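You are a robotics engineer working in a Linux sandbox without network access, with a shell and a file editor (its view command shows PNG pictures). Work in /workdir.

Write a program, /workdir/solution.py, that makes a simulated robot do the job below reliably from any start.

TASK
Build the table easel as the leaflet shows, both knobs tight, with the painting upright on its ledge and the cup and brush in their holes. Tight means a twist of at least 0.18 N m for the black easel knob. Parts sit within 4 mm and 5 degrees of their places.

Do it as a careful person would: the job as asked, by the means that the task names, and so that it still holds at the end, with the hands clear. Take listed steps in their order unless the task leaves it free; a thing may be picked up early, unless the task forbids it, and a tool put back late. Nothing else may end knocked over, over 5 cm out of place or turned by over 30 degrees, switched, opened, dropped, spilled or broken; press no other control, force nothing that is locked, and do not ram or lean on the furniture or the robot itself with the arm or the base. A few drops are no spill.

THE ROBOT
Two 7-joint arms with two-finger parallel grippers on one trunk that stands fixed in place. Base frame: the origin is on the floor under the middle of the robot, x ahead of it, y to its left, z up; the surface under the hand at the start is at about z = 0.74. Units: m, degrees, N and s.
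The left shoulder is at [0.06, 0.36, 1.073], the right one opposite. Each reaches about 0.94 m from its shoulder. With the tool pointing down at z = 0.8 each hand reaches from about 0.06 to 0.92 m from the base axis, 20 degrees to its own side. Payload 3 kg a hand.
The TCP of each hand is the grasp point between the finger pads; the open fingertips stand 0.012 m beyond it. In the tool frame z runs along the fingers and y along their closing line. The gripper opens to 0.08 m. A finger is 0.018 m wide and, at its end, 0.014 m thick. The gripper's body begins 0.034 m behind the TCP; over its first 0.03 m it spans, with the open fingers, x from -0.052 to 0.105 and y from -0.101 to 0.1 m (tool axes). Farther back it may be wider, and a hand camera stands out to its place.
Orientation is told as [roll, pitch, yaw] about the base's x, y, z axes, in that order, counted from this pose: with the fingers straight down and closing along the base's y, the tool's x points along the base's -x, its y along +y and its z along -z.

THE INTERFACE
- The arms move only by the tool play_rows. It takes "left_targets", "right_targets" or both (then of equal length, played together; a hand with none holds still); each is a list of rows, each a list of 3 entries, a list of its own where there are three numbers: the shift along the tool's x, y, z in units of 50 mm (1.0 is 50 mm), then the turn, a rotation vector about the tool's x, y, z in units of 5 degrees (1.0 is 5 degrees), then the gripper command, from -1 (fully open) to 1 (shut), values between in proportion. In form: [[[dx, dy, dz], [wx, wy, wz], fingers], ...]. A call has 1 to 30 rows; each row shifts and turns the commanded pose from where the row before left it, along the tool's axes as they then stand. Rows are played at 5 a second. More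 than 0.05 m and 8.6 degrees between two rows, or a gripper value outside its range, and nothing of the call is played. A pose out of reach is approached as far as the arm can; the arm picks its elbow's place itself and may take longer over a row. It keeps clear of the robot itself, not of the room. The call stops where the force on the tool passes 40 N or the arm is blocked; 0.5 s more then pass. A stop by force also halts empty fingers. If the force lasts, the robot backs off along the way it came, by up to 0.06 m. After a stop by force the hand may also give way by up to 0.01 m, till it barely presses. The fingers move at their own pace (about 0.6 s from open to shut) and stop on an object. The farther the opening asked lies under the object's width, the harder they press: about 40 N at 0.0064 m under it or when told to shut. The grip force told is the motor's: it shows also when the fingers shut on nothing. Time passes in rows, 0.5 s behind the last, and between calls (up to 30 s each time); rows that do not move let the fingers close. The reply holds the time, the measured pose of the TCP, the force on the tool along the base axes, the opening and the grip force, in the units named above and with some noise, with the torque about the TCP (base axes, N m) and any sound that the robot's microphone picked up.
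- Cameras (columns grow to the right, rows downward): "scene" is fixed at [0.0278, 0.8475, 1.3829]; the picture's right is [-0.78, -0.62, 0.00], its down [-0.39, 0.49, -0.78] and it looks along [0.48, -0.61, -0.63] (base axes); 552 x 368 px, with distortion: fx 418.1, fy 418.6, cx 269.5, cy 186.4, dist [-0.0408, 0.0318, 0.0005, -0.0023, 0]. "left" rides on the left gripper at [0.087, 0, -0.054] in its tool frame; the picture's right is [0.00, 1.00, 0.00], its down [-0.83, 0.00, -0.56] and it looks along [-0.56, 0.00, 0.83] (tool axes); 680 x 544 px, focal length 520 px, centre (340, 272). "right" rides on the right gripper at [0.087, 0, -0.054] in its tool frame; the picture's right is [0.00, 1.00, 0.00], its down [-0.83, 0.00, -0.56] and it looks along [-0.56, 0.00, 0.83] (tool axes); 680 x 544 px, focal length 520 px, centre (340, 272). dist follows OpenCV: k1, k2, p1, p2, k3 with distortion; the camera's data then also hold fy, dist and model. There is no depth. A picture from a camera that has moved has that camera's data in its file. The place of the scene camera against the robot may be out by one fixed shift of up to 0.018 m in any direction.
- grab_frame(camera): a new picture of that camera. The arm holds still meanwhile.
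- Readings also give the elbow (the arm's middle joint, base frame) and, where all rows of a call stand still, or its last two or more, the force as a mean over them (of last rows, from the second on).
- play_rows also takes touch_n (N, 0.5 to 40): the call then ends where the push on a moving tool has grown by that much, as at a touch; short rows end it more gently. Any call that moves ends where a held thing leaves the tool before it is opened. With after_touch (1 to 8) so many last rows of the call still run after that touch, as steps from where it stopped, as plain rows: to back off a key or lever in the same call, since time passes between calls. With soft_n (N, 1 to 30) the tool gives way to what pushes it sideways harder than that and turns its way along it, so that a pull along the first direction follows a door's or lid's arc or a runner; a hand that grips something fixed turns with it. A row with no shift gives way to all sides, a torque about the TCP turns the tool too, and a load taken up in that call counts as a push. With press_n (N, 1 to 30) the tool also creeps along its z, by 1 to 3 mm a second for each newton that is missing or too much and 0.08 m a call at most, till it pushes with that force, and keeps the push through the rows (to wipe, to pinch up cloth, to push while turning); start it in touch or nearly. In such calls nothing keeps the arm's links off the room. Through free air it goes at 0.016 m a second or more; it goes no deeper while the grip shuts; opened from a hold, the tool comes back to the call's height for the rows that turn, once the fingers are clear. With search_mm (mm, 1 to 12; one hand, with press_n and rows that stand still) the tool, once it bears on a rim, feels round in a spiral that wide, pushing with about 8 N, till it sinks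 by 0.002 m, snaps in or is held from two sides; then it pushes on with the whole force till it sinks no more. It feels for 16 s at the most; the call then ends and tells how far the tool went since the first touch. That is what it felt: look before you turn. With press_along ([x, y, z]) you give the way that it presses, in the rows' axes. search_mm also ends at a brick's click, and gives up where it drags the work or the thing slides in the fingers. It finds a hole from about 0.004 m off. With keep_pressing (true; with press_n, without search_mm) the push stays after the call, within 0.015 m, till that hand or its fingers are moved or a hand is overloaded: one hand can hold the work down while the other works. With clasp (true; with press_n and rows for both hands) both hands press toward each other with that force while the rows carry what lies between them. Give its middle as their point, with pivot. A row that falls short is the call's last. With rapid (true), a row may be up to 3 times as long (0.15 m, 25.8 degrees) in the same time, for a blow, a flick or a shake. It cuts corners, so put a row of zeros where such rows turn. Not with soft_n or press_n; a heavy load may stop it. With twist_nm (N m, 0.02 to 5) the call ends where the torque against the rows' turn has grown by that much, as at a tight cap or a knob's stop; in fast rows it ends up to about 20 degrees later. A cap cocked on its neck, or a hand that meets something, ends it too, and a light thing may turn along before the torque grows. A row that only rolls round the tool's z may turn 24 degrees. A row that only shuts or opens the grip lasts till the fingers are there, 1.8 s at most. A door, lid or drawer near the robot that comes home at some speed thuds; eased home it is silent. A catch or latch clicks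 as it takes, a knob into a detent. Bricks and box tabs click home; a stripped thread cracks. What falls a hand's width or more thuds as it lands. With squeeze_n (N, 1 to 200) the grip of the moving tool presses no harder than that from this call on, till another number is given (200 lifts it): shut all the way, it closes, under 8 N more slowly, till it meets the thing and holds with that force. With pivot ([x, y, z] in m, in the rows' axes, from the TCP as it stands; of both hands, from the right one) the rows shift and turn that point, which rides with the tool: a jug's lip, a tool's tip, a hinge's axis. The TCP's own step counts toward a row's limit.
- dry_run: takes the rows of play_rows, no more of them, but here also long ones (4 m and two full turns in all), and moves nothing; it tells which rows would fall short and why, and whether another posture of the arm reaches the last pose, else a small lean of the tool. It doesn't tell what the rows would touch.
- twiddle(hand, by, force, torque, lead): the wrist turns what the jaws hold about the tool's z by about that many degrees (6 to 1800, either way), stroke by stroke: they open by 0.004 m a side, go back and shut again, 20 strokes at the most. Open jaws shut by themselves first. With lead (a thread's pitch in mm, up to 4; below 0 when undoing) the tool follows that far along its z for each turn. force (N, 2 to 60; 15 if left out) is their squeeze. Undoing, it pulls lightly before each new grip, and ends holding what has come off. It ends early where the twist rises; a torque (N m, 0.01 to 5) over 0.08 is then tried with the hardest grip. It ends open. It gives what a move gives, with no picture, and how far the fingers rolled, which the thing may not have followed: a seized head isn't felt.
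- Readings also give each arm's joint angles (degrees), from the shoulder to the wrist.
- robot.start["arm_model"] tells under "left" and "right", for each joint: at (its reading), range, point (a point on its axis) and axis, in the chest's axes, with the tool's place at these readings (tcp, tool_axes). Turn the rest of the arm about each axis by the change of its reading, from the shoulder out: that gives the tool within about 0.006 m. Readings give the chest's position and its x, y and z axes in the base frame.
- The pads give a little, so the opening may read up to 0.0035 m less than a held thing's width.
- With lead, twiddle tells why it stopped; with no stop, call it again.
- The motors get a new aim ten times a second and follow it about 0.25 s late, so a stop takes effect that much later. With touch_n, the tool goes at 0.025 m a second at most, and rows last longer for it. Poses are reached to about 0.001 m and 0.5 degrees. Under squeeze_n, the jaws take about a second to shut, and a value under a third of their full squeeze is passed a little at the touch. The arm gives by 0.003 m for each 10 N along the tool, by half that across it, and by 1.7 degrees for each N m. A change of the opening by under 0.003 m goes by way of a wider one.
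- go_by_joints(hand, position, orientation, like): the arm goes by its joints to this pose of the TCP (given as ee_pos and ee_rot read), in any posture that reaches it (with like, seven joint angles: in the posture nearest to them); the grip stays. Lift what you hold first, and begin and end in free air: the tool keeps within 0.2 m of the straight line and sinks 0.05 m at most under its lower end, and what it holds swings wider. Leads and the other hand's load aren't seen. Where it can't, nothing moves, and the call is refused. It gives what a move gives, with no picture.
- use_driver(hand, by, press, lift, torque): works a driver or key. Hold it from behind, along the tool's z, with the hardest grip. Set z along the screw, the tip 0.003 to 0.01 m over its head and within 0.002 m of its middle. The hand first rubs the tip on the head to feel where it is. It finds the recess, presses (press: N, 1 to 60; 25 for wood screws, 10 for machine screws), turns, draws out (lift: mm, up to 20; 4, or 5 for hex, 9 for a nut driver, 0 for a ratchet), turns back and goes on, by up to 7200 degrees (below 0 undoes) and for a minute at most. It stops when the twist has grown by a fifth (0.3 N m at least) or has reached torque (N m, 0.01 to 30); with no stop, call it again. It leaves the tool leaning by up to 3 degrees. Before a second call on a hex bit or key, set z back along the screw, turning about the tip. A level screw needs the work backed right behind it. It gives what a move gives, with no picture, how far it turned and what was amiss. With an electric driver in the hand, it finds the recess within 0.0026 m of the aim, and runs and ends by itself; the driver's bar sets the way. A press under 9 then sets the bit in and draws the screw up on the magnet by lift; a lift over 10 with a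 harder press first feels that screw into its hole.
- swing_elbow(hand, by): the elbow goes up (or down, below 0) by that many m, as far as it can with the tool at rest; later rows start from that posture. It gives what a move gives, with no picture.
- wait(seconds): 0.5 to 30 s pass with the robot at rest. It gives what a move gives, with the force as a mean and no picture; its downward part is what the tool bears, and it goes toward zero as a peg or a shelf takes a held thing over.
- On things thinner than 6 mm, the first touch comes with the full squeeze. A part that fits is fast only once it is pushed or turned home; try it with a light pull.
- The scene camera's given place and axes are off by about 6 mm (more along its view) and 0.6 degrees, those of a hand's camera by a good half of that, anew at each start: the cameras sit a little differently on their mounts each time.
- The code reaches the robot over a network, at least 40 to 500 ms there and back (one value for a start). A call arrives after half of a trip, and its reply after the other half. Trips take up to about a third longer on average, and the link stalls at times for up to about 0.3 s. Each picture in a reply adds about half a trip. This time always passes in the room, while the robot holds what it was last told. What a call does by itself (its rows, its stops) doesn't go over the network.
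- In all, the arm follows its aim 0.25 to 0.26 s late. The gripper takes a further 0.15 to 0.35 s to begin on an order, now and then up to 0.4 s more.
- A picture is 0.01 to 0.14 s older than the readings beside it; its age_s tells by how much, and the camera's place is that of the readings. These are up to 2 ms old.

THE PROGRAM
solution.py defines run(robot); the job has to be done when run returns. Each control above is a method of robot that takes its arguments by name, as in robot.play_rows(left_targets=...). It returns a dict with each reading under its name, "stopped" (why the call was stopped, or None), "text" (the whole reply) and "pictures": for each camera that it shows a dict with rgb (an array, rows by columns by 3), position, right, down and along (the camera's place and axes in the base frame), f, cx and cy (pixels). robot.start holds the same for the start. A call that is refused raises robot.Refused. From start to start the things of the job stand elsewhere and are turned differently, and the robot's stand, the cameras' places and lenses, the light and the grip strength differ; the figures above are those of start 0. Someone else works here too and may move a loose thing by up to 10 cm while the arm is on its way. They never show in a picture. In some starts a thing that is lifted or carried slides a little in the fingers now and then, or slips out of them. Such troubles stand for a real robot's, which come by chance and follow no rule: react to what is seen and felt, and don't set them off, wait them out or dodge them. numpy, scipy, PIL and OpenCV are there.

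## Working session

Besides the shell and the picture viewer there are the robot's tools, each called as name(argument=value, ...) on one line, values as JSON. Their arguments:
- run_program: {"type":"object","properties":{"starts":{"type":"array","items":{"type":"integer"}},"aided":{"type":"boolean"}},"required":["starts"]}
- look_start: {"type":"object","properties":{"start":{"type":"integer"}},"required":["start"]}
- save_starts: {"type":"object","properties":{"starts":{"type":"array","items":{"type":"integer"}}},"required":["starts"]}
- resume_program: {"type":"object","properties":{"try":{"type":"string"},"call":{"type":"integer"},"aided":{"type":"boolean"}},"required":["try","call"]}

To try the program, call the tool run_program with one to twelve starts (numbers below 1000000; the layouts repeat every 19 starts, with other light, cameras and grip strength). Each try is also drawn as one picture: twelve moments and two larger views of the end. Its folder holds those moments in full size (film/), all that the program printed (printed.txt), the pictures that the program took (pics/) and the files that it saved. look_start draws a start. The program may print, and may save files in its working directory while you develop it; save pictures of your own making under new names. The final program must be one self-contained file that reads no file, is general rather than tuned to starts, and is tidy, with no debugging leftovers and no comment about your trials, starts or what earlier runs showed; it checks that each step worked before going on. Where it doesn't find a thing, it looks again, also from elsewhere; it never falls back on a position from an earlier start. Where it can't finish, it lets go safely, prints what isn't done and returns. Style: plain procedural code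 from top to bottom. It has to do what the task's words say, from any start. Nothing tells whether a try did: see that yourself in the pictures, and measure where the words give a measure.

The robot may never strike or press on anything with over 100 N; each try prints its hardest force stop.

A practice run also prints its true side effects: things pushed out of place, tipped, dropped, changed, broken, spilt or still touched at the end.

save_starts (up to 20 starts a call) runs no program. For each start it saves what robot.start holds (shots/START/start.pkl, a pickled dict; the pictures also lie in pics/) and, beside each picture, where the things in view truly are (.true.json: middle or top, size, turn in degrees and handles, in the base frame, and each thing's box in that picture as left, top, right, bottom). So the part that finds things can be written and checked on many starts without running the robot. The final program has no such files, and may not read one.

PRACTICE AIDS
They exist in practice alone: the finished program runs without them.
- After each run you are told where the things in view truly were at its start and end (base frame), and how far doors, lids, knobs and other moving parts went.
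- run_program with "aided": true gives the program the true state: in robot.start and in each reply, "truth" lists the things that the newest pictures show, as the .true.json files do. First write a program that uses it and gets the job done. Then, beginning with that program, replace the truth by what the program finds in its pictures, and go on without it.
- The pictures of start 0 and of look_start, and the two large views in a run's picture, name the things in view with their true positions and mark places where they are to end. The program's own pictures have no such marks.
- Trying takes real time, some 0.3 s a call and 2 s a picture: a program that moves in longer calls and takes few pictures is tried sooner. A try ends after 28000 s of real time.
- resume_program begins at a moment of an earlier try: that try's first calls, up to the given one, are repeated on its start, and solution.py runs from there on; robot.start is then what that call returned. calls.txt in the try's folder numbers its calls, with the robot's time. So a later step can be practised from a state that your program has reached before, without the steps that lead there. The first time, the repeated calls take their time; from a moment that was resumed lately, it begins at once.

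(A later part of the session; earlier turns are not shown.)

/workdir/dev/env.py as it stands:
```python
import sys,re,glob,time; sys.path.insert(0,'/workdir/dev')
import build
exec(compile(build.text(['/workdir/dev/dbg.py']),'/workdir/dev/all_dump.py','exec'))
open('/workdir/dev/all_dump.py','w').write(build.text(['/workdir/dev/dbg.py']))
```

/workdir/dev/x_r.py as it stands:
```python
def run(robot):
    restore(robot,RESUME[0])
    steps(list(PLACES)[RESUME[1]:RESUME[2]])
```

```bash
cd /workdir && cat src/40_motion.py && cat src/70_see.py
```

```text
# ---------------------------------------------------------------- moving

def call(name, **arguments):
    """Gives the robot an order, and notices when a held part has left the fingers."""
    reply = getattr(state["robot"], name)(**arguments)
    state["read"].update(reply)
    note_call(name, arguments, reply)  #DBG
    for hand, (part, _) in list(state["held"].items()):
        gone = hand + "_targets" in arguments and "left the tool" in (reply["stopped"] or "")
        if state["grip"][hand] == 1 and (gone or opening(hand) < 0.6 * state["bite"][hand]):
            state["aim"].update({moved: tool(moved) for moved in HANDS if reply.get("stopped") and moved + "_targets" in arguments})
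            if state["placing"]:
                state["poses"][state["placing"]] = load_pose(hand)
            else:
                state["poses"][part] = shifted(load_pose(hand), -Z)
                state["missing"].add(part)
            del state["held"][hand]
            raise RuntimeError(f"the {kind_of(part)} slipped out of the fingers")
    return reply


def tool(hand):
    return tool_pose(state["read"], hand)


def load_pose(hand):
    return tool(hand) @ state["held"][hand][1]


def opening(hand):
    return state["read"][hand + "_grip_width"]


def joints(hand):
    return np.array(state["read"][hand + "_joint angles"], float)


def posed(position, spin=0.0, lean=(0, 0, 0)):
    """A tool pose: fingers down, spun about the vertical, then leaned by a rotation vector (degrees)."""
    return frame(position, turn(lean, 1) @ turn(Z, spin) @ DOWN)


def spin_and_lean(pose):
    lean = align(-Z, pose[:3, 2])
    return yaw_of(lean.T @ -pose[:3, 0]), np.degrees(Rotation.from_matrix(lean).as_rotvec())


def line(hand, start, end, step=0.048, angle=8.2):
    """Poses from start (left out) to end; the tool spins the way round that the wrist allows."""
    (spin0, lean0), (spin1, lean1) = spin_and_lean(start), spin_and_lean(end)
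    spin = wrist_roll(hand, end)[0] - wrist_roll(hand, start)[0]
    spin = wrap(spin1 - spin0) if abs(spin) > 340 else spin
    shift = end[:3, 3] - start[:3, 3]
    at = lambda t: posed(start[:3, 3] + t * shift, spin0 + t * spin, lean0 + t * (lean1 - lean0))
    rate = max(100 * gap(at(t), at(t + 0.01))[1] for t in (0, 0.5, 0.99))
    count = int(np.ceil(max(np.linalg.norm(shift) / step, rate / angle, 1e-6)))
    return [at(t) for t in np.arange(1, count + 1) / count]


def rows_to(hand, poses):
    rows = []
    for before, after in zip([state["aim"][hand]] + poses, poses):
        step = inverse(before) @ after
        rows.append([(step[:3, 3] / 0.05).tolist(), (np.degrees(turn_between(np.eye(4), step)) / 5).tolist(), state["grip"][hand]])
    return rows


def play(hand, poses, **options):
    """Plays a list of poses; returns why the arm stopped early, or None."""
    for first in range(0, len(poses), 30):
        part = poses[first:first + 30]
        reply = call("play_rows", **{hand + "_targets": rows_to(hand, part)}, **options)
        if reply["stopped"]:
            state["aim"][hand] = aim_after_stop(hand, [state["aim"][hand]] + part, reply["stopped"])
            return reply["stopped"]
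        if "out of reach" in reply["text"] and (gap(tool(hand), part[-1])[0] > 0.005 or gap(tool(hand), part[-1])[1] > 2):
            state["aim"][hand] = tool(hand)
            raise RuntimeError(f"the {hand} arm fell short")
        state["aim"][hand] = part[-1]
    return None


def aim_after_stop(hand, poses, reason):
    if "on the row's line" not in reason:
        return tool(hand)
    nearest = min(poses, key=lambda pose: gap(pose, tool(hand))[0])
    way = unit(poses[-1][:3, 3] - poses[0][:3, 3])
    return shifted(nearest, way * (way @ (tool(hand)[:3, 3] - nearest[:3, 3])))


def move(hand, end, step=0.048, angle=8.2, **options):
    return play(hand, line(hand, state["aim"][hand], end, step, angle), **options)


def routes(hand, end):
    """Clear ways to a pose, each a list of poses: up, across and down, with a step aside at either end if need be.
    A load is carried as low as may be."""
    start = state["aim"][hand]
    lowest, pinch = max(start[2, 3], end[2, 3]), min(0, room_along(hand, [start])[0] - MM)
    asides = [0.09 * turn(Z, angle)[0] + 0.01 * Z for angle in (90, -90, 0, 180, 45, -45, 135, -135)]
    rises, narrow = [0, 0.03, 0.07, 0.12, 0.18, 0.25, 0.33, *-np.arange(0.06, abs(start - end)[2, 3], 0.06)], []
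    for first, last in [(0, 0)] + [pair for aside in asides for pair in ((aside, 0), (0, aside))]:
        feet, best = [shifted(start, first), shifted(end, last)], (0, None)
        for rise in sorted(rises) if hand in state["held"] else rises:
            corners = [start, feet[0], *[shifted(foot, Z * max(0, lowest + rise - foot[2, 3])) for foot in feet], feet[1], end]
            legs = [(a, b) for a, b in zip(corners, corners[1:]) if max(gap(a, b)) > 1e-5] or [(start, end)]
            poses = np.array([pose for a, b in legs for pose in line(hand, a, b, 0.02, 8)])
            from_ends = np.min([np.linalg.norm(poses[:, :3, 3] - pose[:3, 3], axis=1) for pose in (start, end)], axis=0)
            room = room_along(hand, poses) - pinch * (from_ends < 0.05)
            room = (room + np.where(room > 0, 0.01 * np.clip(1 - from_ends / 0.15, 0, 1), 0)).min()
            if room > best[0]:
                best = room, [pose for a, b in legs for pose in line(hand, a, b)]
            if room > 0.01:
                yield best[1]
                break
        else:
            if best[0] > 0:
                narrow.append(best)
    yield from (way for _, way in sorted(narrow, key=lambda option: -option[0]))


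def in_reach(hand, poses):
    some = poses[::-len(poses) // 30][::-1]
    reply = state["robot"].dry_run(**{hand + "_targets": rows_to(hand, some)})
    note_dry(hand, reply)  #DBG
    return "fall short" not in reply["text"]


def raise_elbow(hand):
    """The elbow sags as the hand goes about; where the forearm has room, this takes it back up."""
    angles = np.array([joints(hand), postures(hand, tool(hand)[None])[0][0]])
    sag = np.diff(arm_chain(hand, angles)[0][:, 3, 2])[0]
    if sag > 0.008 and link_room(hand, angles, bodies_of(parts_now()) + arm_bodies(other(hand)), 0.05)[0].min() > 0.03:
        call("swing_elbow", hand=hand, by=float(sag))
        print("    swing %.0f -> %.0f" % (sag / MM, (arm_chain(hand, np.array([angles[1], joints(hand)]))[0][:, 3, 2] @ (1, -1)) / MM), p6(inverse(state["aim"][hand]) @ tool(hand)))  #DBG


def go(hand, end, tries=3):
    """Goes to a pose by a clear way that the arm can follow; tells whether there was one."""
    distance, angle = gap(tool(hand), state["aim"][hand])
    if distance > 5 * MM or angle > 2:
        print("    RESYNC", hand, distance, angle)  #DBG
        state["aim"][hand] = tool(hand)
    raise_elbow(hand)
    for way in itertools.islice(routes(hand, end), tries):
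        if in_reach(hand, way):
            if play(hand, way) or np.linalg.norm(state["read"][hand + "_wrist_force"]) > 12:
                raise RuntimeError(f"the {hand} hand was stopped on its way")
            return True
    return False


def reach(hand, end):
    """Goes to a pose, if need be by way of the hand's parking place and with the other hand out of the way; tells whether it could."""
    if go(hand, end, 8):
        return True
    checkpoint("detour", hand=hand, end=end)  #DBG
    if other(hand) not in state["held"]:
        park(other(hand))
    if go(hand, end, 4):
        return True
    park(hand)
    return go(hand, end, 17)


def travel(hand, end):
    if not reach(hand, end):
        checkpoint("no way", hand=hand, end=end)  #DBG
        raise RuntimeError(f"there is no clear way for the {hand} hand")


def waiting_place(hand):
    """Where a hand is out of the way; with a load that is over the table, well in from its edges."""
    if hand not in state["held"]:
        return parked(hand)
    name, grip = state["held"][hand]
    height = state["table"] + 0.18 + apply(grip, SHAPES[kind_of(name)]["corners"])[:, 2].max()
    spots = np.array([(x, y, height) for x in np.arange(0.36, 0.7, 0.02) for y in np.arange(-0.5, 0.7, 0.02)])
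    return frame(spots[(np.linalg.norm(spots - parked(hand)[:3, 3], axis=1) - 3 * np.minimum(inland(spots), 0.16)).argmin()], DOWN)


def park(hand):
    """Takes a hand out of the other's way, and its arm back to the posture that the plans count on."""
    spot = waiting_place(hand)
    if gap(spot, state["aim"][hand])[0] > 0.01 and not go(hand, spot, 17):
        checkpoint("no way", hand=hand, end=spot)  #DBG
        raise RuntimeError(f"there is no clear way back for the {hand} hand")
    posture = postures(hand, spot[None])[0][0]
    if np.abs(joints(hand) - posture).max() > 15:
        call("go_by_joints", hand=hand, position=spot[:3, 3].tolist(), orientation=[0.0, 0.0, 0.0], like=posture.tolist())
        state["aim"][hand] = spot


def settle(hand, goal, within, points=np.zeros((1, 3))):
    """Brings some points that ride with the tool to where a goal pose has them; a single move misses by a millimetre or two."""
    for _ in range(5):
        now, aim = tool(hand), state["aim"][hand]
        misses, twist = apply(goal, points) - apply(now, points), turn_between(now, goal)
        miss, askew = misses.mean(0), np.linalg.norm(twist) > np.radians(0.8)
        if np.linalg.norm(misses, axis=1).max() < within and not askew:
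            return
        gain = 1.0 if np.linalg.norm(miss) > 3 * MM or np.linalg.norm(twist) > np.radians(1.5) else 0.6
        twist *= askew or np.linalg.norm(misses - miss, axis=1).max() > 0.7 * within
        pivot = frame(apply(aim, points).mean(0))
        move(hand, pivot @ small_move(gain * np.r_[miss, twist]) @ inverse(pivot) @ aim, 0.006, 2)


def feel(hand, by, force, step=0.7 * MM):
    """Moves slowly until the push has grown by force; tells whether it has."""
    return nudge(hand, by, step, touch_n=force) is not None


def press(hand, poses, way, force, **options):
    """Plays poses while the tool keeps pushing along a way."""
    along = state["aim"][hand][:3, :3].T @ way
    call("play_rows", **{hand + "_targets": rows_to(hand, poses)}, press_n=force, press_along=along.tolist(), **options)
    state["aim"][hand] = tool(hand)


def nudge(hand, by, step=0.02, **options):
    return move(hand, shifted(state["aim"][hand], by), step, **options)


def spun(hand, degrees):
    """The hand's aim, turned about the vertical through its load."""
    about = frame(load_pose(hand)[:3, 3])
    return about @ frame(rotation=turn(Z, degrees)) @ inverse(about) @ state["aim"][hand]


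def set_grip(hand, width, then=()):
    state["grip"][hand] = float(np.clip(1 - width / 0.04, -1, 1))
    return play(hand, [state["aim"][hand], *then])


def look(hand):
    picture = call("grab_frame", camera=hand)["pictures"][hand]
    view = blank_view(hand, given_pose(picture) @ inverse(state["bracket"][hand]), opening(hand), arm_bodies(other(hand)))
    view["rgb"] = np.asarray(picture["rgb"], np.uint8)
    view["light"] = light_of(view["rgb"])
    keep_view(view)  #DBG
    return view


def eye_pose(hand, target, distance, heading, tilt, roll=0.0):
    """The tool pose whose camera looks at a point, tilted from straight down toward a heading and rolled about its view."""
    bracket = state["bracket"][hand]
    rotation = turn(Z, heading) @ turn(Y, np.degrees(np.arccos(bracket[2, 2])) - tilt) @ DOWN @ turn(bracket[:3, 2], roll)
    return frame(target - rotation @ (bracket[:3, 3] + distance * bracket[:3, 2]), rotation)


def start_up(robot):
    state.update(robot=robot, read=dict(robot.start), mount={hand: np.eye(4) for hand in HANDS}, grip={hand: -1.0 for hand in HANDS})
    state.update(poses={}, held={}, bite={}, missing=set(), tried={}, tight=set(), placing=None)
    state.update(margin=4 * MM, table=0.74, lens=robot.start["pictures"], mishaps=(RuntimeError, ValueError, LookupError, robot.Refused))
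    state["aim"] = {hand: tool(hand) for hand in HANDS}
    state["bracket"] = {hand: inverse(tool(hand)) @ given_pose(robot.start["pictures"][hand]) for hand in HANDS}

    chest = frame(robot.start["chest position"], np.array(robot.start["chest axes"]).T)
    state["arm"] = {}
    for hand in HANDS:
        model = robot.start["arm_model"][hand]
        axes = Rotation.from_matrix(np.array(model["tool_axes"]).T).as_matrix()
        state["arm"][hand] = {"at": np.array(model["at"]), "range": np.array(model["range"]), "point": apply(chest, model["point"]),
                              "axis": unit(np.array(model["axis"]) @ chest[:3, :3].T), "tool": chest @ frame(model["tcp"], axes)}
    state["home"] = {hand: postures(hand, parked(hand)[None])[0][0] for hand in HANDS}


# ---------------------------------------------------------------- measuring close up

SURVEY = {"left": [(0.42, 0.20), (0.70, 0.22), (0.68, 0.55), (0.42, 0.58)], "right": [(0.42, -0.05), (0.70, -0.05), (0.70, -0.36), (0.42, -0.38)]}
FIXTURES = ["base", "small_tray", "long_tray", "leaflet"]
FOUND = {kind: {"leaflet": 0.3, "base": 0.25}.get(kind, 0.4) for kind in RESTS}


def easel_names():
    return [name for name in state["poses"] if name == "base" or name in PLACES]


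def parts_named(names):
    return [(kind_of(name), state["poses"][name]) for name in names]


def shown(parts, views, others):
    """How many edge points of some parts the views show."""
    return sum(len(visible_edges(view, parts, others)[0]) for view in views)


def information(view, parts, others, pivot):
    """How sharply a view would tell the six small moves of some parts about a pivot."""
    points, tangents = visible_edges(view, parts, others)
    _, _, gain, weight = edge_courses(view, points, tangents)
    rates = twist_rates(points, gain, pivot)
    return rates.T @ (rates * weight[:, None]) * min(1.0, 100 / max(weight.sum(), 1)) ** 0.5 / 4


def viewpoints(hand, target, ranges, tilts):
    """Clear tool poses from which a hand's camera looks at a point, as (cost, pose), one for each place of the camera."""
    places = list(itertools.product(ranges, range(0, 360, 24), tilts))
    poses = np.array([eye_pose(hand, target, *place, roll) for place in places for roll in (0, 50, -50, 110, -110, 180)])
    fixed, skin = bodies_of(parts_now()), np.vstack([PALM_SKIN[::4], finger_points(opening(hand))[::5]])
    room = np.min([distances(fixed, carried(poses, skin), 0.04).min(1) - 0.01, arm_room(hand, poses, fixed, spine_now(other(hand)), 0.03),
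                   distances(arm_bodies(other(hand)), carried(poses, skin), 0.08, False).min(1) - 0.05], axis=0)
    cost = np.where(room > 0.012, tilt_cost(poses) + 30 * (0.03 - room), np.inf).reshape(len(places), -1)
    return [(row.min(), poses[6 * k + row.argmin()]) for k, row in enumerate(cost) if np.isfinite(row.min())]


def watchful_look(hand):
    """Takes a picture, and makes sure that the easel, if it is in view, has not been moved."""
    view, easel, rest = look(hand), parts_named(easel_names()), parts_now(easel_names())
    if shown(easel, [view], rest) > 150:
        quality = fit(easel, [view], state["poses"]["base"], spread_of(3, 0.7), rest)[1]
        print("    watch %.2f" % quality, view["id"]) if quality < 0.5 else 0  #DBG
        expect("base", quality > 0.42)
    return view


def survey_point(hand, spots, told_by, known, rates, enough, most):
    """Takes pictures from the most telling of the spots, until the doubt about what rates measure is small enough."""
    mate = arm_bodies(other(hand))
    spots = [(cost, spot, told_by(blank_view(hand, spot, opening(hand), mate))) for cost, spot in spots]
    doubt = lambda told: np.sqrt(np.einsum("ij,jk,ik->i", rates, np.linalg.inv(told), rates).max())
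    views, fewest = [], max(0, len(spots) - 12)
    while len(spots) > fewest and len(views) < most and (not views or doubt(known) > enough):
        effort = [1 + 0.12 * cost + 0.4 * gap(spot, tool(hand))[0] + gap(spot, tool(hand))[1] / 800 for cost, spot, _ in spots]
        volume = [np.linalg.det(known + told) ** -0.1 * doubt(known + told) ** 0.5 for _, _, told in spots]
        _, spot, told = spots.pop(np.argmin(np.multiply(effort, volume)))
        if go(hand, spot):
            views.append(watchful_look(hand))
            known = known + told
            print("    view", views[-1]["id"], len(spots), "doubt %.2f" % (doubt(known) / MM))  #DBG
    return views


def corner_rates(corners, pivot, way):
    """How points move across a way with the six small moves about a pivot; along the way counts for less."""
    return np.vstack([twist_rates(corners, np.tile(axis * (1 - 0.6 * abs(axis @ way)), (len(corners), 1)), pivot) for axis in align(Z, -way).T])


def look_at(hand, name):
    """Takes close pictures of a lying part and refines its pose."""
    kind, pose = kind_of(name), state["poses"][name]
    pivot, others, spread = pivot_of(kind, pose), parts_now([name]), spread_of([3, 3, 2], 3)
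    size = np.ptp(SHAPES[kind]["corners"], axis=0).max()
    spots = viewpoints(hand, pivot[:3, 3], (0.2 + 0.4 * size, 0.38), (20, 40))
    views = survey_point(hand, spots, lambda view: information(view, [(kind, pose)], others, pivot), np.diag(spread ** -2),
                         corner_rates(apply(pose, SHAPES[kind]["corners"]), pivot, -Z), 0.0, 2)
    if not views:
        return
    state["poses"][name], quality = refined(kind, pose, views, spread, others, True)
    print("    look_at", name, "%.2f" % quality, p6(inverse(pivot) @ state["poses"][name] @ inverse(pose) @ pivot))  #DBG
    note_fit(views)  #DBG
    expect(name, quality > 0.55)


def expect(name, seen):
    if not seen:
        state["missing"].add(name)
        raise RuntimeError(f"the {kind_of(name)} is not where it was")


def free_hand(liked):
    return other(liked) if liked in state["held"] else liked


def overview():
    """Pictures of the whole table from above."""
    views = []
    for half, spots in SURVEY.items():
        hand = free_hand(half)
        side = 1 if hand == "left" else -1
        park(other(hand))
        for x, y in spots:
            if go(hand, eye_pose(hand, np.array([x, y, state["table"]]), 0.58, yaw_of((x - 0.06, y - side * 0.36)) - side * 160, 0)):
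                views.append(look(hand))
    return views


def views_round(point):
    """Pictures of a spot on the table from three sides."""
    hand = free_hand("left" if point[1] > 0.1 else "right")
    park(other(hand))
    spots, views = viewpoints(hand, np.array([*point[:2], state["table"]]), (0.45,), (22,)), []
    while spots and len(views) < 3:
        eyes = [(spot @ state["bracket"][hand])[:3, 3] for _, spot in spots]
        apart = [min([0.25] + [np.linalg.norm(eye - view["given"][:3, 3]) for view in views]) for eye in eyes]
        _, spot = spots.pop(np.argmax(np.array(apart) - [0.03 * cost for cost, _ in spots]))
        if go(hand, spot):
            views.append(look(hand))
    return views


def find(name):
    """Looks for a thing that has fallen or been moved: round its last place, then all over the table."""
    kind, last, found = kind_of(name), state["poses"][name], [(None, 0.0)]
    for wide in (False, True):
        views = overview() if wide else views_round(apply(last, SHAPES[kind]["middle"]))
        found += [(search if name in FIXTURES else search_fallen)(name, views)] if views else []
        pose, value = max(found, key=lambda result: result[1])
        print("    find", name, "%.2f" % found[-1][1], None if found[-1][0] is None else p6(found[-1][0]), tz(kind), [view["id"] for view in views])  #DBG
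        if value > FOUND[kind] + (0.1 if wide else 0.4) * (name not in FIXTURES):
            for part in easel_names() if name == "base" else [name]:
                state["poses"][part] = pose @ inverse(last) @ state["poses"][part]
            state["missing"].remove(name)
            state["tried"].setdefault(name, []).append(apply(pose, SHAPES[kind]["middle"]))
            note_fit(views)  #DBG
            return
    if name in FIXTURES and name != "leaflet":
        raise RuntimeError(f"the {kind} is not to be found")


def lead_points(goal):
    """The corners of a part that go in first, in its own frame."""
    corners = SHAPES[kind_of(goal)]["corners"]
    ahead = corners @ PLACES[goal]["pose"][:3, :3].T @ PLACES[goal]["way"]
    return corners[ahead > ahead.max() - 3 * MM]


def easel_views(hand, name, goal, pose, enough):
    """The pictures that best show a part against the easel."""
    part, easel, rest = [(kind_of(name), pose)], parts_named(set(easel_names()) - {name}), parts_now(easel_names() + [name])
    lead, way = apply(pose, lead_points(goal)), state["poses"]["base"][:3, :3] @ PLACES[goal]["way"]
    pivot = frame(lead.mean(0))

    def told_by(view):
        of_part = information(view, part, easel + rest, pivot)
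        of_easel = information(view, easel, part + rest, pivot) + np.diag(spread_of(1.5, 0.4) ** -2)
        return of_part - of_part @ np.linalg.solve(of_part + of_easel, of_part)

    spots = viewpoints(hand, pivot[:3, 3], (0.24, 0.32, 0.43), (30, 48, 62, 74))
    return survey_point(hand, spots, told_by, np.diag(spread_of(3, 2) ** -2), corner_rates(lead, pivot, way), enough, 3)


def anchor(views, point, name=None):
    """Follows the easel if it has been shifted, then sets each view's camera right by it, round a point of interest."""
    names = [known for known in easel_names() if known != name]
    rest, middle = parts_now(names), frame(apply(state["poses"]["base"], SHAPES["base"]["middle"]))
    views = [view for view in views if shown(parts_named(names), [view], rest) > 60]
    if not views:
        return
    move, quality = fit(parts_named(names), views, middle, spread_of([3, 3, 0.01], [0.01, 0.01, 1.5]), rest, play=True)
    print("    easel %.2f" % quality) if quality < 0.55 else 0  #DBG
    expect("base", quality > 0.4)
    state["poses"].update({known: move @ state["poses"][known] for known in names})
    for view in views:
        slip, _ = fit(parts_named(names), [view], frame(point), spread_of(1.5, 0.4), rest)
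        view["given"] = inverse(slip) @ view["given"]
        print("    anchor", view["id"], "%.2f %.2f" % (quality, _), p6(inverse(middle) @ move @ middle)[[0, 1, 5]], p6(inverse(frame(point)) @ slip @ frame(point)))  #DBG


def look_over_easel():
    middle = apply(state["poses"]["base"], SHAPES["base"]["middle"])
    anchor(views_round(middle), middle)


def refit(name, views, spread):
    """Refines the pose of a part of the easel; tells how well it matched."""
    pose = state["poses"][name]
    move, quality = fit([(kind_of(name), pose)], views, pose, spread, parts_now([name]), play=True)
    state["poses"][name] = move @ pose
    print("    refit", name, "%.2f" % quality, p6(inverse(state["poses"]["base"] @ PLACES[name]["pose"]) @ move @ pose))  #DBG
    return quality


def fit_load(hand, views):
    """Refines how the part sits in a hand; only if it does not match near there may it have slid or tipped far."""
    name, pose = state["held"][hand][0], load_pose(hand)
    kind, others, best = kind_of(name), parts_now([name]), -1.0
    firm = {"painting": 0.2, "upright": 1, "ledge": 1, "rail": 1, "brush": 1}.get(kind, 0.4)
    observed = shown([(kind, pose)], [view for view in views if view["hand"] != hand], others) > 40
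    slides = [(0, 0, 1.5 if observed else 0.5)] + list(itertools.product((0, 7, -7, 14, -14, 22, -22), (0, 8 * MM), [4]))
    for tip, sink, doubt in slides:
        slide = shifted(tool(hand) @ frame(rotation=turn(Y, tip)), -sink * Z) @ inverse(tool(hand))
        spread = spread_of([doubt, min(doubt, 1.3), doubt], [min(doubt, firm), doubt, min(doubt, firm)])
        move, quality = fit([(kind, slide @ pose)], views, tool(hand), spread, others, play=True)
        if quality > best + 0.1:
            best, state["held"][hand] = quality, (name, inverse(tool(hand)) @ move @ slide @ pose)
        print("    slide", tip, sink, "%.2f" % quality) if best <= 0.75 or doubt > 2 else 0  #DBG
        if best > 0.75 or shown([(kind, pose)], views, others) < 60:
            break
    print("    load", name, "%.2f" % best, p6(inverse(tool(hand)) @ load_pose(hand) @ inverse(pose) @ tool(hand)), *[shown([(kind, pose)], [view], others) for view in views])  #DBG


def measure_load(hand, goal):
    """Measures with both hands' cameras how the part sits in a hand and how its guides stand."""
    name, pose = state["held"][hand][0], load_pose(hand)
    true_load(hand, goal)  #DBG
    views = easel_views(other(hand), name, goal, pose, 0.3 * MM) + [look(hand)]
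    anchor(views, apply(pose, lead_points(goal)).mean(0), name)
    for guide in PLACES[goal]["on"]:
        refit(guide, views, spread_of([0.4, 0.4, 0.01], [0.6, 0.6, 1.5]))
    fit_load(hand, views)
    true_load(hand, goal)  #DBG
    note_fit(views)  #DBG


def measure_knob(hand, goal):
    """Finds the stud from two sides, and the knob above it, with the camera of the hand that holds the knob.
    The knob is midway between the fingers, which sets the camera right."""
    name, guide, side = state["held"][hand][0], PLACES[goal]["on"][0], 1 if hand == "left" else -1
    views = [look(hand)]
    travel(hand, min(spun(hand, 80), spun(hand, -80), key=lambda pose: abs(side * (wrist_roll(hand, pose)[1] - EASY_POSTURE[6]) - 50)))
    views.append(look(hand))
    fits = [fit([("knob", load_pose(hand))], views[1:], tool(hand), spread, parts_now([name]))
            for spread in (spread_of([1.5, 1, 1], 0.3), spread_of([5, 1, 4], [0.3, 8, 0.3]))]
    held = inverse(tool(hand)) @ fits[int(fits[1][1] > fits[0][1] + 0.1)][0] @ load_pose(hand)
    print("    load", name, "%.2f %.2f" % (fits[0][1], fits[1][1]), p6(held @ inverse(state["held"][hand][1])))  #DBG
    aside = Y * apply(held, SHAPES["knob"]["middle"])[1]
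    state["held"][hand] = name, shifted(held, -aside)
    for view in views:
        view["given"] = shifted(view["given"], -view["tool"][:3, :3] @ aside)
    pose = state["poses"][guide]
    move, quality = fit([("stud", pose)], views, pose, spread_of([0.01, 0.01, 1], [0.7, 0.7, 0.01]), parts_now([guide]))
    if quality < 0.3:
        anchor(views, load_pose(hand)[:3, 3], name)
        raise RuntimeError("the stud is not where it was")
    state["poses"][guide] = move @ pose
    print("    stud", "%.2f" % quality, p6(inverse(state["poses"]["base"] @ PLACES[guide]["pose"]) @ move @ pose))  #DBG
    true_load(hand, goal)  #DBG
    note_fit(views)  #DBG
```

```bash
cd /workdir && grep -n -E "^[a-zA-Z]" runs/053_start66/dev.txt | cut -c1-150; awk '/done rail placed/{f=1} f' runs/053_start66/dev.txt | cut -c1-230 | head -90
```

```text
21:upright left: the upright is not where it was
249:ledge placed: the ledge does not go in
437:knob left: the knob does not get tight
453:knob left: the knob does not get tight
472:knob left: the knob does not get tight
491:knob left: the knob does not get tight
510:knob left: the knob does not get tight
512:GAVE UP knob left
533:peg left: the peg is not where it was
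541:peg left: no grip suits the peg
549:peg left: no grip suits the peg
560:peg left: no grip suits the peg
571:peg left: no grip suits the peg
582:peg left: no grip suits the peg
584:Not done: peg left, peg right, knob right, painting placed, brush placed, cup placed, knob left
== call 952 done rail placed t=1778 cpu=283 real=1946 rss=259
    view 155 42 doubt 0.81
    view 156 41 doubt 0.72
    look_at knob 1 0.91 [ 1.94 -0.09  1.07  1.08 -2.48  0.01]
  plan 0.0 knob 1 left [  0.   0.  15. 180.   0. 180.]  drop 0
    swing 21 -> 4 [ 0.36 -0.81  1.86  0.2  -0.02  0.  ]
    last look 0.76 [0.75 0.24 0.47]
    pick knob 1 width 26.6 [-0.14  0.39 -0.3   0.08 -0.11 -0.12] dz 0.3 3.5 0.0
    load knob 1 0.82 0.79 [ 0.16 -0.1   0.58  0.26 -0.1  -0.  ]
    stud 0.68 [ 0.11  0.01  1.39 -0.2  -0.32 -0.5 ]
    ERR knob left [nan nan nan] [ 1.4 -0.3  1.9]
    stud [0. 0.] [-88.64  22.92 222.75  -0.16   0.02   4.89] F [-0.07 -0.41  0.9 ] T [-0.    0.01  0.  ] w26.5 STOP
    turned [-87.85  24.71 222.55  -0.38  -0.2  -99.41] F [ 0.44 -0.57  3.2 ] T [-0.15 -0.04  0.02] w26.2 
== call 992 caught t=1845 cpu=289 real=2011 rss=259
    stroke -179.7 [([0.433, -0.151, 0.753], -120.0, 0)]  F [-0.15 -0.71  0.2 ] T [ 0.02 -0.04  0.01] w27.6 
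    stroke -179.7 [([0.433, -0.151, 0.753], -120.0, 0)]  F [-0.08 -0.21 -0.5 ] T [ 0.02 -0.02  0.03] w26.3 
    stroke -180.2 [([0.433, -0.151, 0.753], -120.0, 0)]  F [ 0.49  0.14 -0.4 ] T [-0.05 -0.01  0.  ] w27.5 
    stroke -179.8 [([0.433, -0.151, 0.753], -120.0, 0)]  F [ 0.55 -0.66 -0.2 ] T [ 0.01 -0.11 -0.  ] w26.6 
    stroke -180.1 [([0.433, -0.151, 0.753], -120.0, 0)]  F [-0.05  0.6  -0.8 ] T [ 0.01 -0.01  0.02] w27.6 
    stroke -179.8 [([0.433, -0.151, 0.753], -120.0, 0)]  F [-0.26 -0.52  0.6 ] T [-0.02 -0.05 -0.01] w26.3 
    stroke -179.8 [([0.433, -0.151, 0.753], -120.0, 0)]  F [ 0.68  0.25 -0.2 ] T [ 0.04 -0.01  0.01] w27.5 
    twiddle 216.0 the twist at the wrist rose to the torque asked for  F [-0.44  0.57 -1.1 ] T [-0.01  0.02  0.  ] w41.3 STOP
    twiddle 50.0 the twist at the wrist rose to the torque asked for  F [ 0.97 -0.93  0.5 ] T [ 0.01 -0.03 -0.02] w41.0 STOP
    twiddle 50.0 the twist at the wrist rose to the torque asked for  F [-0.24  0.58 -0.1 ] T [0.01 0.01 0.02] w41.0 STOP
    twiddle 50.0 the twist at the wrist rose to the torque asked for  F [0.58 0.34 0.6 ] T [ 0.01 -0.02 -0.01] w41.0 STOP
    twiddle 61.0 the twist at the wrist rose to the torque asked for  F [ 0.41 -0.17  0.8 ] T [-0.02 -0.02  0.01] w41.4 STOP
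    twiddle 45.0 the twist at the wrist rose to the torque asked for  F [-0.38  1.07  0.2 ] T [ 0.02 -0.01 -0.02] w41.4 STOP
    twiddle 46.0 the twist at the wrist rose to the torque asked for  F [-0.23  0.38 -0.7 ] T [ 0.   -0.    0.04] w41.6 STOP
    twiddle 50.0 the twist at the wrist rose to the torque asked for  F [ 0.09  0.11 -0.1 ] T [-0.01  0.02  0.  ] w41.1 STOP
knob left: the knob does not get tight
== call 1017 trouble t=2048 cpu=289 real=2252 rss=259
    view 161 123 doubt 0.81
    view 162 122 doubt 0.41
    anchor 161 0.72 0.70 [-0.33 -0.65 -0.1 ] [ 0.22 -0.33  0.15  0.31  0.18  0.07]
    anchor 162 0.72 0.75 [-0.33 -0.65 -0.1 ] [-0.01 -0.4   0.92  0.17 -0.22 -0.07]
    TRUE knob left [ 401.9  -124.28 -210.  ] yaw -26.0 tilt 0 base err [ 1.74 -1.33 -0.39]
    seat 0.6 mm 0.1 deg 0.89 0.89 [ 0.68 -0.47 -0.48  0.05  0.06  0.  ]
    twiddle 56.0 the twist at the wrist rose to the torque asked for  F [0.47 0.44 0.3 ] T [-0.02  0.01 -0.03] w42.4 STOP
    twiddle 52.0 the twist at the wrist rose to the torque asked for  F [-0.34  0.48  0.1 ] T [ 0.02  0.   -0.01] w41.4 STOP
    twiddle 52.0 the twist at the wrist rose to the torque asked for  F [-0.25 -0.62 -0.4 ] T [-0.01  0.02 -0.03] w41.5 STOP
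    twiddle 62.0 the twist at the wrist rose to the torque asked for  F [-0.35  0.67  0.  ] T [ 0.01  0.01 -0.  ] w40.6 STOP
    twiddle 52.0 the twist at the wrist rose to the torque asked for  F [-0.41  0.07 -0.2 ] T [ 0.03 -0.01  0.02] w41.6 STOP
    twiddle 52.0 the twist at the wrist rose to the torque asked for  F [-0.16 -0.51  0.3 ] T [-0.03 -0.   -0.01] w41.6 STOP
    twiddle 52.0 the twist at the wrist rose to the torque asked for  F [ 0.4   0.03 -0.1 ] T [-0.02  0.01 -0.01] w41.5 STOP
    twiddle 61.0 the twist at the wrist rose to the torque asked for  F [ 0.41 -0.17 -0.5 ] T [-0.02  0.02  0.05] w41.3 STOP
knob left: the knob does not get tight
== call 1042 trouble t=2210 cpu=295 real=2429 rss=259
    anchor 163 0.73 0.78 [ 0.47  0.35 -0.12] [-0.52 -0.14 -1.08  0.19  0.04  0.08]
    anchor 164 0.73 0.74 [ 0.47  0.35 -0.12] [-0.78 -0.19  0.69 -0.11  0.28  0.  ]
    anchor 165 0.73 0.70 [ 0.47  0.35 -0.12] [-1.14  0.42  0.18  0.31  0.64 -0.09]
    view 166 123 doubt 0.81
    view 167 122 doubt 0.41
    anchor 166 0.73 0.75 [ 0.34 -0.33 -0.03] [ 1.24 -0.6  -0.12  0.28  0.6  -0.09]
    anchor 167 0.73 0.73 [ 0.34 -0.33 -0.03] [-0.57 -0.41  0.06  0.1  -0.24  0.12]
    TRUE knob left [ 401.9  -124.28 -210.  ] yaw -26.0 tilt 0 base err [ 1.67 -0.53 -0.54]
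    seat 1.6 mm 0.2 deg 0.88 0.88 [ 0.7  -0.98 -0.64  0.2   0.06  0.  ]
    twiddle 48.0 the twist at the wrist rose to the torque asked for  F [-0.01  0.1  -0.4 ] T [-0.03 -0.01 -0.04] w42.3 STOP
    twiddle 46.0 the twist at the wrist rose to the torque asked for  F [-0.41  0.07 -0.1 ] T [-0.01 -0.    0.  ] w41.6 STOP
    twiddle 53.0 the twist at the wrist rose to the torque asked for  F [-0.   0.  -0.1] T [ 0.01  0.01 -0.  ] w41.6 STOP
    twiddle 52.0 the twist at the wrist rose to the torque asked for  F [-0.58 -0.25 -0.9 ] T [ 0.   -0.02 -0.02] w41.3 STOP
    twiddle 52.0 the twist at the wrist rose to the torque asked for  F [-0.25  0.68  0.5 ] T [-0.    0.01 -0.02] w41.3 STOP
    twiddle 52.0 the twist at the wrist rose to the torque asked for  F [ 0.15 -0.59  0.6 ] T [0.03 0.01 0.02] w41.5 STOP
    twiddle 52.0 the twist at the wrist rose to the torque asked for  F [-0.37  0.87 -0.1 ] T [ 0.01 -0.01  0.01] w41.2 STOP
    twiddle 50.0 the twist at the wrist rose to the torque asked for  F [0.5  0.04 0.2 ] T [-0.01 -0.01  0.02] w41.1 STOP
knob left: the knob does not get tight
== call 1075 trouble t=2386 cpu=302 real=2605 rss=259
    anchor 168 0.71 0.77 [-0.73  0.32  0.13] [ 1.11  0.11 -1.06  0.19 -0.42 -0.3 ]
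    anchor 169 0.71 0.72 [-0.73  0.32  0.13] [-0.19  0.01 -0.29 -0.11  0.04 -0.12]
    anchor 170 0.71 0.66 [-0.73  0.32  0.13] [-0.11  0.15 -0.56  0.21 -0.01  0.39]
    view 171 123 doubt 0.81
    view 172 122 doubt 0.41
    anchor 171 0.67 0.69 [ 0.62 -0.6  -0.  ] [ 0.25 -0.12  0.89  0.33  0.26  0.03]
    anchor 172 0.67 0.66 [ 0.62 -0.6  -0.  ] [-0.26 -0.37  0.64  0.18 -0.32 -0.03]
    TRUE knob left [ 401.9  -124.28 -210.  ] yaw -26.0 tilt 0 base err [ 1.96 -0.61 -0.42]
    seat 1.0 mm 0.1 deg 0.87 0.87 [ 0.72 -0.13 -0.62  0.02 -0.13 -0.  ]
    twiddle 52.0 the twist at the wrist rose to the torque asked for  F [ 0.42 -0.27 -0.5 ] T [-0.01 -0.02  0.05] w41.7 STOP
    twiddle 52.0 the twist at the wrist rose to the torque asked for  F [-0.18 -0.31 -0.5 ] T [ 0.02  0.   -0.02] w41.5 STOP
    twiddle 52.0 the twist at the wrist rose to the torque asked for  F [ 0.11 -0.09  0.1 ] T [0.01 0.01 0.01] w41.3 STOP
    twiddle 52.0 the twist at the wrist rose to the torque asked for  F [ 0.04 -0.5   0.1 ] T [-0.01  0.01 -0.03] w41.2 STOP
    twiddle 55.0 the twist at the wrist rose to the torque asked for  F [ 1.1  -0.01 -0.  ] T [-0.01 -0.   -0.01] w41.4 STOP
    twiddle 46.0 the twist at the wrist rose to the torque asked for  F [ 0.35 -0.58 -0.  ] T [-0.01 -0.    0.02] w41.4 STOP
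    twiddle 46.0 the twist at the wrist rose to the torque asked for  F [ 0.51 -0.16  0.3 ] T [-0.02 -0.01  0.02] w41.4 STOP
    twiddle 50.0 the twist at the wrist rose to the torque asked for  F [0.43 0.94 0.1 ] T [ 0.   -0.01 -0.01] w41.0 STOP
knob left: the knob does not get tight
== call 1110 trouble t=2565 cpu=311 real=2782 rss=259
    anchor 173 0.70 0.72 [-0.4   0.52 -0.03] [ 1.3   0.02 -1.8   0.2  -0.64 -0.05]
    anchor 174 0.70 0.70 [-0.4   0.52 -0.03] [-0.54  0.08  0.57 -0.06  0.07  0.01]
    anchor 175 0.70 0.69 [-0.4   0.52 -0.03] [-0.44 -0.06 -0.34  0.28  0.42 -0.18]
    view 176 123 doubt 0.81
    view 177 122 doubt 0.41
```

```bash
cd /workdir && grep -n "twiddle" runs/053_start66/log.txt | head -5 | cut -c1-1500; ls runs/053_start66/ | head -30; ls runs/053_start66/pics | tail -3; echo; for s in 93 103 95 98 67 70 72 62 73; do echo "== $s"; grep -E "twiddle|stroke" runs/053_start$s/dev.txt | grep twiddle | cut -c1-140; done
```

```text
1665:1008 twiddle {'hand': 'left', 'by': 1800, 'lead': 1.2, 'torque': 0.35, 'force': 40} -> the twist at the wrist rose to the torque asked for
1667:1009 twiddle {'hand': 'left', 'by': 1800, 'lead': 1.2, 'torque': 0.35, 'force': 40} -> the twist at the wrist rose to the torque asked for
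1669:1010 twiddle {'hand': 'left', 'by': 1800, 'lead': 1.2, 'torque': 0.35, 'force': 40} -> the twist at the wrist rose to the torque asked for
1671:1011 twiddle {'hand': 'left', 'by': 1800, 'lead': 1.2, 'torque': 0.35, 'force': 40} -> the twist at the wrist rose to the torque asked for
1673:1012 twiddle {'hand': 'left', 'by': 1800, 'lead': 1.2, 'torque': 0.35, 'force': 40} -> the twist at the wrist rose to the torque asked for
c0063.pkl
c0081.pkl
c0095.pkl
c0146.pkl
c0170.pkl
c0218.pkl
c0246.pkl
c0296.pkl
c0325.pkl
c0375.pkl
c0433.pkl
c0461.pkl
c0521.pkl
c0584.pkl
c0633.pkl
c0698.pkl
c0724.pkl
c0796.pkl
c0830.pkl
c0897.pkl
c0952.pkl
c0992.pkl
c1017.pkl
c1042.pkl
c1075.pkl
c1110.pkl
c1145.pkl
c1184.pkl
c1213.pkl
c1242.pkl
991_right.png
992_left.json
992_left.png

== 93
    twiddle 194.0 the twist at the wrist rose to the torque asked for  F [-0.41  0.29 -0.6 ] T [ 0.02 -0.   -0.01] w41.9 STOP
    twiddle 22.0 the twist at the wrist rose to the torque asked for  F [0.03 0.22 0.4 ] T [0.   0.02 0.  ] w41.9 STOP
    twiddle 2.0 the twist at the wrist rose to the torque asked for  F [ 0.25 -0.44  0.2 ] T [-0.01  0.02  0.  ] w41.1 STOP
    twiddle 210.0 the twist at the wrist rose to the torque asked for  F [ 0.76 -0.07 -0.9 ] T [ 0.01 -0.03 -0.02] w41.0 STOP
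    twiddle 2.0 the twist at the wrist rose to the torque asked for  F [ 0.44 -0.38  0.5 ] T [ 0.01 -0.01 -0.  ] w41.0 STOP
== 103
    twiddle 225.0 the twist at the wrist rose to the torque asked for  F [ 0.06 -0.41 -0.1 ] T [ 0.03 -0.    0.02] w42.0 STOP
    twiddle 53.0 the twist at the wrist rose to the torque asked for  F [-0.05 -0.5  -0.2 ] T [ 0.04  0.01 -0.03] w41.4 STOP
    twiddle 30.0 the twist at the wrist rose to the torque asked for  F [-0.3   0.03 -0.8 ] T [-0.   -0.01 -0.02] w41.1 STOP
    twiddle 2.0 the twist at the wrist rose to the torque asked for  F [-0.3   0.03 -0.1 ] T [-0.03 -0.02  0.01] w41.4 STOP
    twiddle 231.0 the twist at the wrist rose to the torque asked for  F [ 0.95  0.51 -0.7 ] T [-0.01  0.01 -0.03] w42.4 STOP
    twiddle 2.0 the twist at the wrist rose to the torque asked for  F [-0.32  0.83  0.2 ] T [ 0.01 -0.04  0.  ] w41.5 STOP
== 95
    twiddle 201.0 the twist at the wrist rose to the torque asked for  F [ 0.29 -0.6  -0.4 ] T [-0.03 -0.01 -0.03] w42.1 STOP
    twiddle 1.0 the twist at the wrist rose to the torque asked for  F [0.1 0.1 0.5] T [-0.01  0.    0.01] w41.2 STOP
    twiddle 189.0 the twist at the wrist rose to the torque asked for  F [0.11 0.3  0.4 ] T [0.01 0.02 0.01] w42.0 STOP
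    twiddle 1.0 the twist at the wrist rose to the torque asked for  F [-0.4   0.21 -0.  ] T [ 0.04 -0.02  0.02] w42.0 STOP
== 98
    twiddle 195.0 the twist at the wrist rose to the torque asked for  F [-1.13 -0.29  0.2 ] T [ 0.    0.02 -0.01] w40.7 STOP
    twiddle 2.0 the twist at the wrist rose to the torque asked for  F [ 0.3  -0.03 -0.  ] T [0. 0. 0.] w42.0 STOP
    twiddle 179.0 the twist at the wrist rose to the torque asked for  F [ 0.85 -0.59 -0.4 ] T [ 0.04 -0.01  0.01] w41.4 STOP
    twiddle 1.0 the twist at the wrist rose to the torque asked for  F [-0.04 -0.4   0.1 ] T [-0.03  0.   -0.02] w41.8 STOP
== 67
    twiddle 206.0 the twist at the wrist rose to the torque asked for  F [-0.75 -0.54 -0.1 ] T [ 0.01  0.02 -0.01] w41.9 STOP
    twiddle 2.0 the twist at the wrist rose to the torque asked for  F [-0.  -0.   0.5] T [ 0.01 -0.   -0.03] w41.0 STOP
    twiddle 194.0 the twist at the wrist rose to the torque asked for  F [0.09 1.   0.4 ] T [ 0.01 -0.02  0.02] w42.4 STOP
    twiddle 17.0 the twist at the wrist rose to the torque asked for  F [-0.34  0.63  0.9 ] T [-0.   -0.03 -0.02] w42.0 STOP
== 70
    twiddle 216.0 the twist at the wrist rose to the torque asked for  F [-0.18  0.58  0.2 ] T [-0.02 -0.02  0.03] w42.3 STOP
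    twiddle 2.0 the twist at the wrist rose to the torque asked for  F [ 0.66 -0.41 -0.4 ] T [-0.   -0.   -0.02] w41.5 STOP
    twiddle 225.0 the twist at the wrist rose to the torque asked for  F [ 0.38 -0.55 -0.3 ] T [-0.03 -0.02 -0.01] w42.3 STOP
    twiddle 1.0 the twist at the wrist rose to the torque asked for  F [-0.11  0.79  0.3 ] T [ 0.02 -0.02 -0.01] w41.2 STOP
== 72
    twiddle 222.0 the twist at the wrist rose to the torque asked for  F [ 0.36  0.19 -0.7 ] T [0.01 0.01 0.  ] w42.1 STOP
    twiddle 2.0 the twist at the wrist rose to the torque asked for  F [ 0.36 -0.63  0.4 ] T [-0.    0.02 -0.03] w41.6 STOP
    twiddle 226.0 the twist at the wrist rose to the torque asked for  F [ 0.34 -0.12 -0.7 ] T [ 0.    0.02 -0.01] w42.3 STOP
    twiddle 1.0 the twist at the wrist rose to the torque asked for  F [-0.27  0.24  0.6 ] T [-0.01  0.01 -0.01] w41.2 STOP
== 62
    twiddle 256.0 the twist at the wrist rose to the torque asked for  F [-1.19  0.76  0.5 ] T [ 0.03 -0.03  0.04] w42.2 STOP
    twiddle 22.0 the twist at the wrist rose to the torque asked for  F [-0.52 -0.42  0.8 ] T [-0.01 -0.02  0.02] w42.3 STOP
    twiddle 2.0 the twist at the wrist rose to the torque asked for  F [-0.09  0.04  0.4 ] T [ 0.01 -0.   -0.02] w41.3 STOP
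    twiddle 220.0 the twist at the wrist rose to the torque asked for  F [-0.21 -0.46  0.4 ] T [-0.02 -0.01  0.03] w42.3 STOP
    twiddle 1.0 the twist at the wrist rose to the torque asked for  F [-0.81  0.15 -0.3 ] T [ 0.02 -0.02  0.01] w41.2 STOP
== 73
    twiddle 325.0 the twist at the wrist rose to the torque asked for  F [-0.88  0.53 -0.  ] T [-0.   -0.02  0.  ] w42.4 STOP
    twiddle 2.0 the twist at the wrist rose to the torque asked for  F [ 0.6   0.08 -0.4 ] T [ 0.01 -0.   -0.01] w41.2 STOP
    twiddle 216.0 the twist at the wrist rose to the torque asked for  F [0.31 0.39 0.2 ] T [0.01 0.01 0.02] w41.1 STOP
    twiddle 2.0 the twist at the wrist rose to the torque asked for  F [ 0.22  0.69 -0.5 ] T [-0.04  0.03  0.02] w41.1 STOP
```

```bash
cd /workdir && cat dev/tv.py; cat dev/t_pg.py; cat dev/r.sh; cat dev/x_a.py | head -150
```

```text
import sys,pickle,cv2,numpy as np
# raw views: tv.py cols scale RUN:id ...
cols,scale=int(sys.argv[1]),float(sys.argv[2]); ims=[]
for a in sys.argv[3:]:
    r,n=a.split(':'); im=pickle.load(open('/workdir/runs/%s/v%03d.pkl'%(r,int(n)),'rb'))['rgb'][::-1,::-1,::-1]
    im=cv2.resize(im,None,fx=scale,fy=scale,interpolation=cv2.INTER_AREA); cv2.putText(im,a,(3,16),0,0.5,(0,255,255),1); ims.append(im)
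while len(ims)%cols: ims.append(ims[0]*0)
cv2.imwrite('/workdir/dev/a.png',np.vstack([np.hstack(ims[i:i+cols]) for i in range(0,len(ims),cols)]))
from env import *
import os
for s in sys.argv[2:]:
    d='/workdir/runs/%s_start%s'%(sys.argv[1],s); ev=[(int(m[1]),m[2]) for m in re.finditer(r'== call (\d+) (.*?) t=',open(d+'/dev.txt').read())]
    print('####',s); last={}; B=None; out=''
    for f in sorted(glob.glob(d+'/v*.pkl')):
        v=pickle.load(open(f,'rb')); tr=v['read'].get('truth') or []; tr=tr['things'] if isinstance(tr,dict) else tr
        while ev and ev[0][0]<v['call']:
            e=ev.pop(0)
            if last and not e[1].startswith('relay'): out+=' [%s]'%e[1].replace('done ','')
        b=[t for t in tr if t['name']=='easel base']
        if b: B=frame(np.array(b[0]['centre'])-0.013*Z,turn(Z,b[0]['yaw']))
        for t in tr:
            if 'peg' in t['name'] and B is not None:
                p=apply(inverse(B),t['centre'])*1000
                if abs(abs(p[0])-100)<30 and abs(p[1]-22)<15 and p[2]>45 and not any(kind_of(n)=='peg' for n,_ in v['held'].values()):
                    k='L' if p[0]<0 else 'R'; o=abs(p[0])-96
                    if abs(o-last.get(k,-9))>0.9: out+=' %d:%s%.1f'%(v['call'],k,o); last[k]=o
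    print(out)
#!/bin/bash
# r.sh RUN CALL first last
cd /workdir; printf "RESUME=('/workdir/runs/%s/c%04d.pkl',%s,%s)\n" $1 $2 $3 $4 > dev/x_res.py; python3 dev/build.py dev/x_a.py dev/x_res.py ${5:-dev/x_r.py}
def steps(goals):
    for goal in goals:
        if not take_step(goal): print('GAVE UP',goal); return
```

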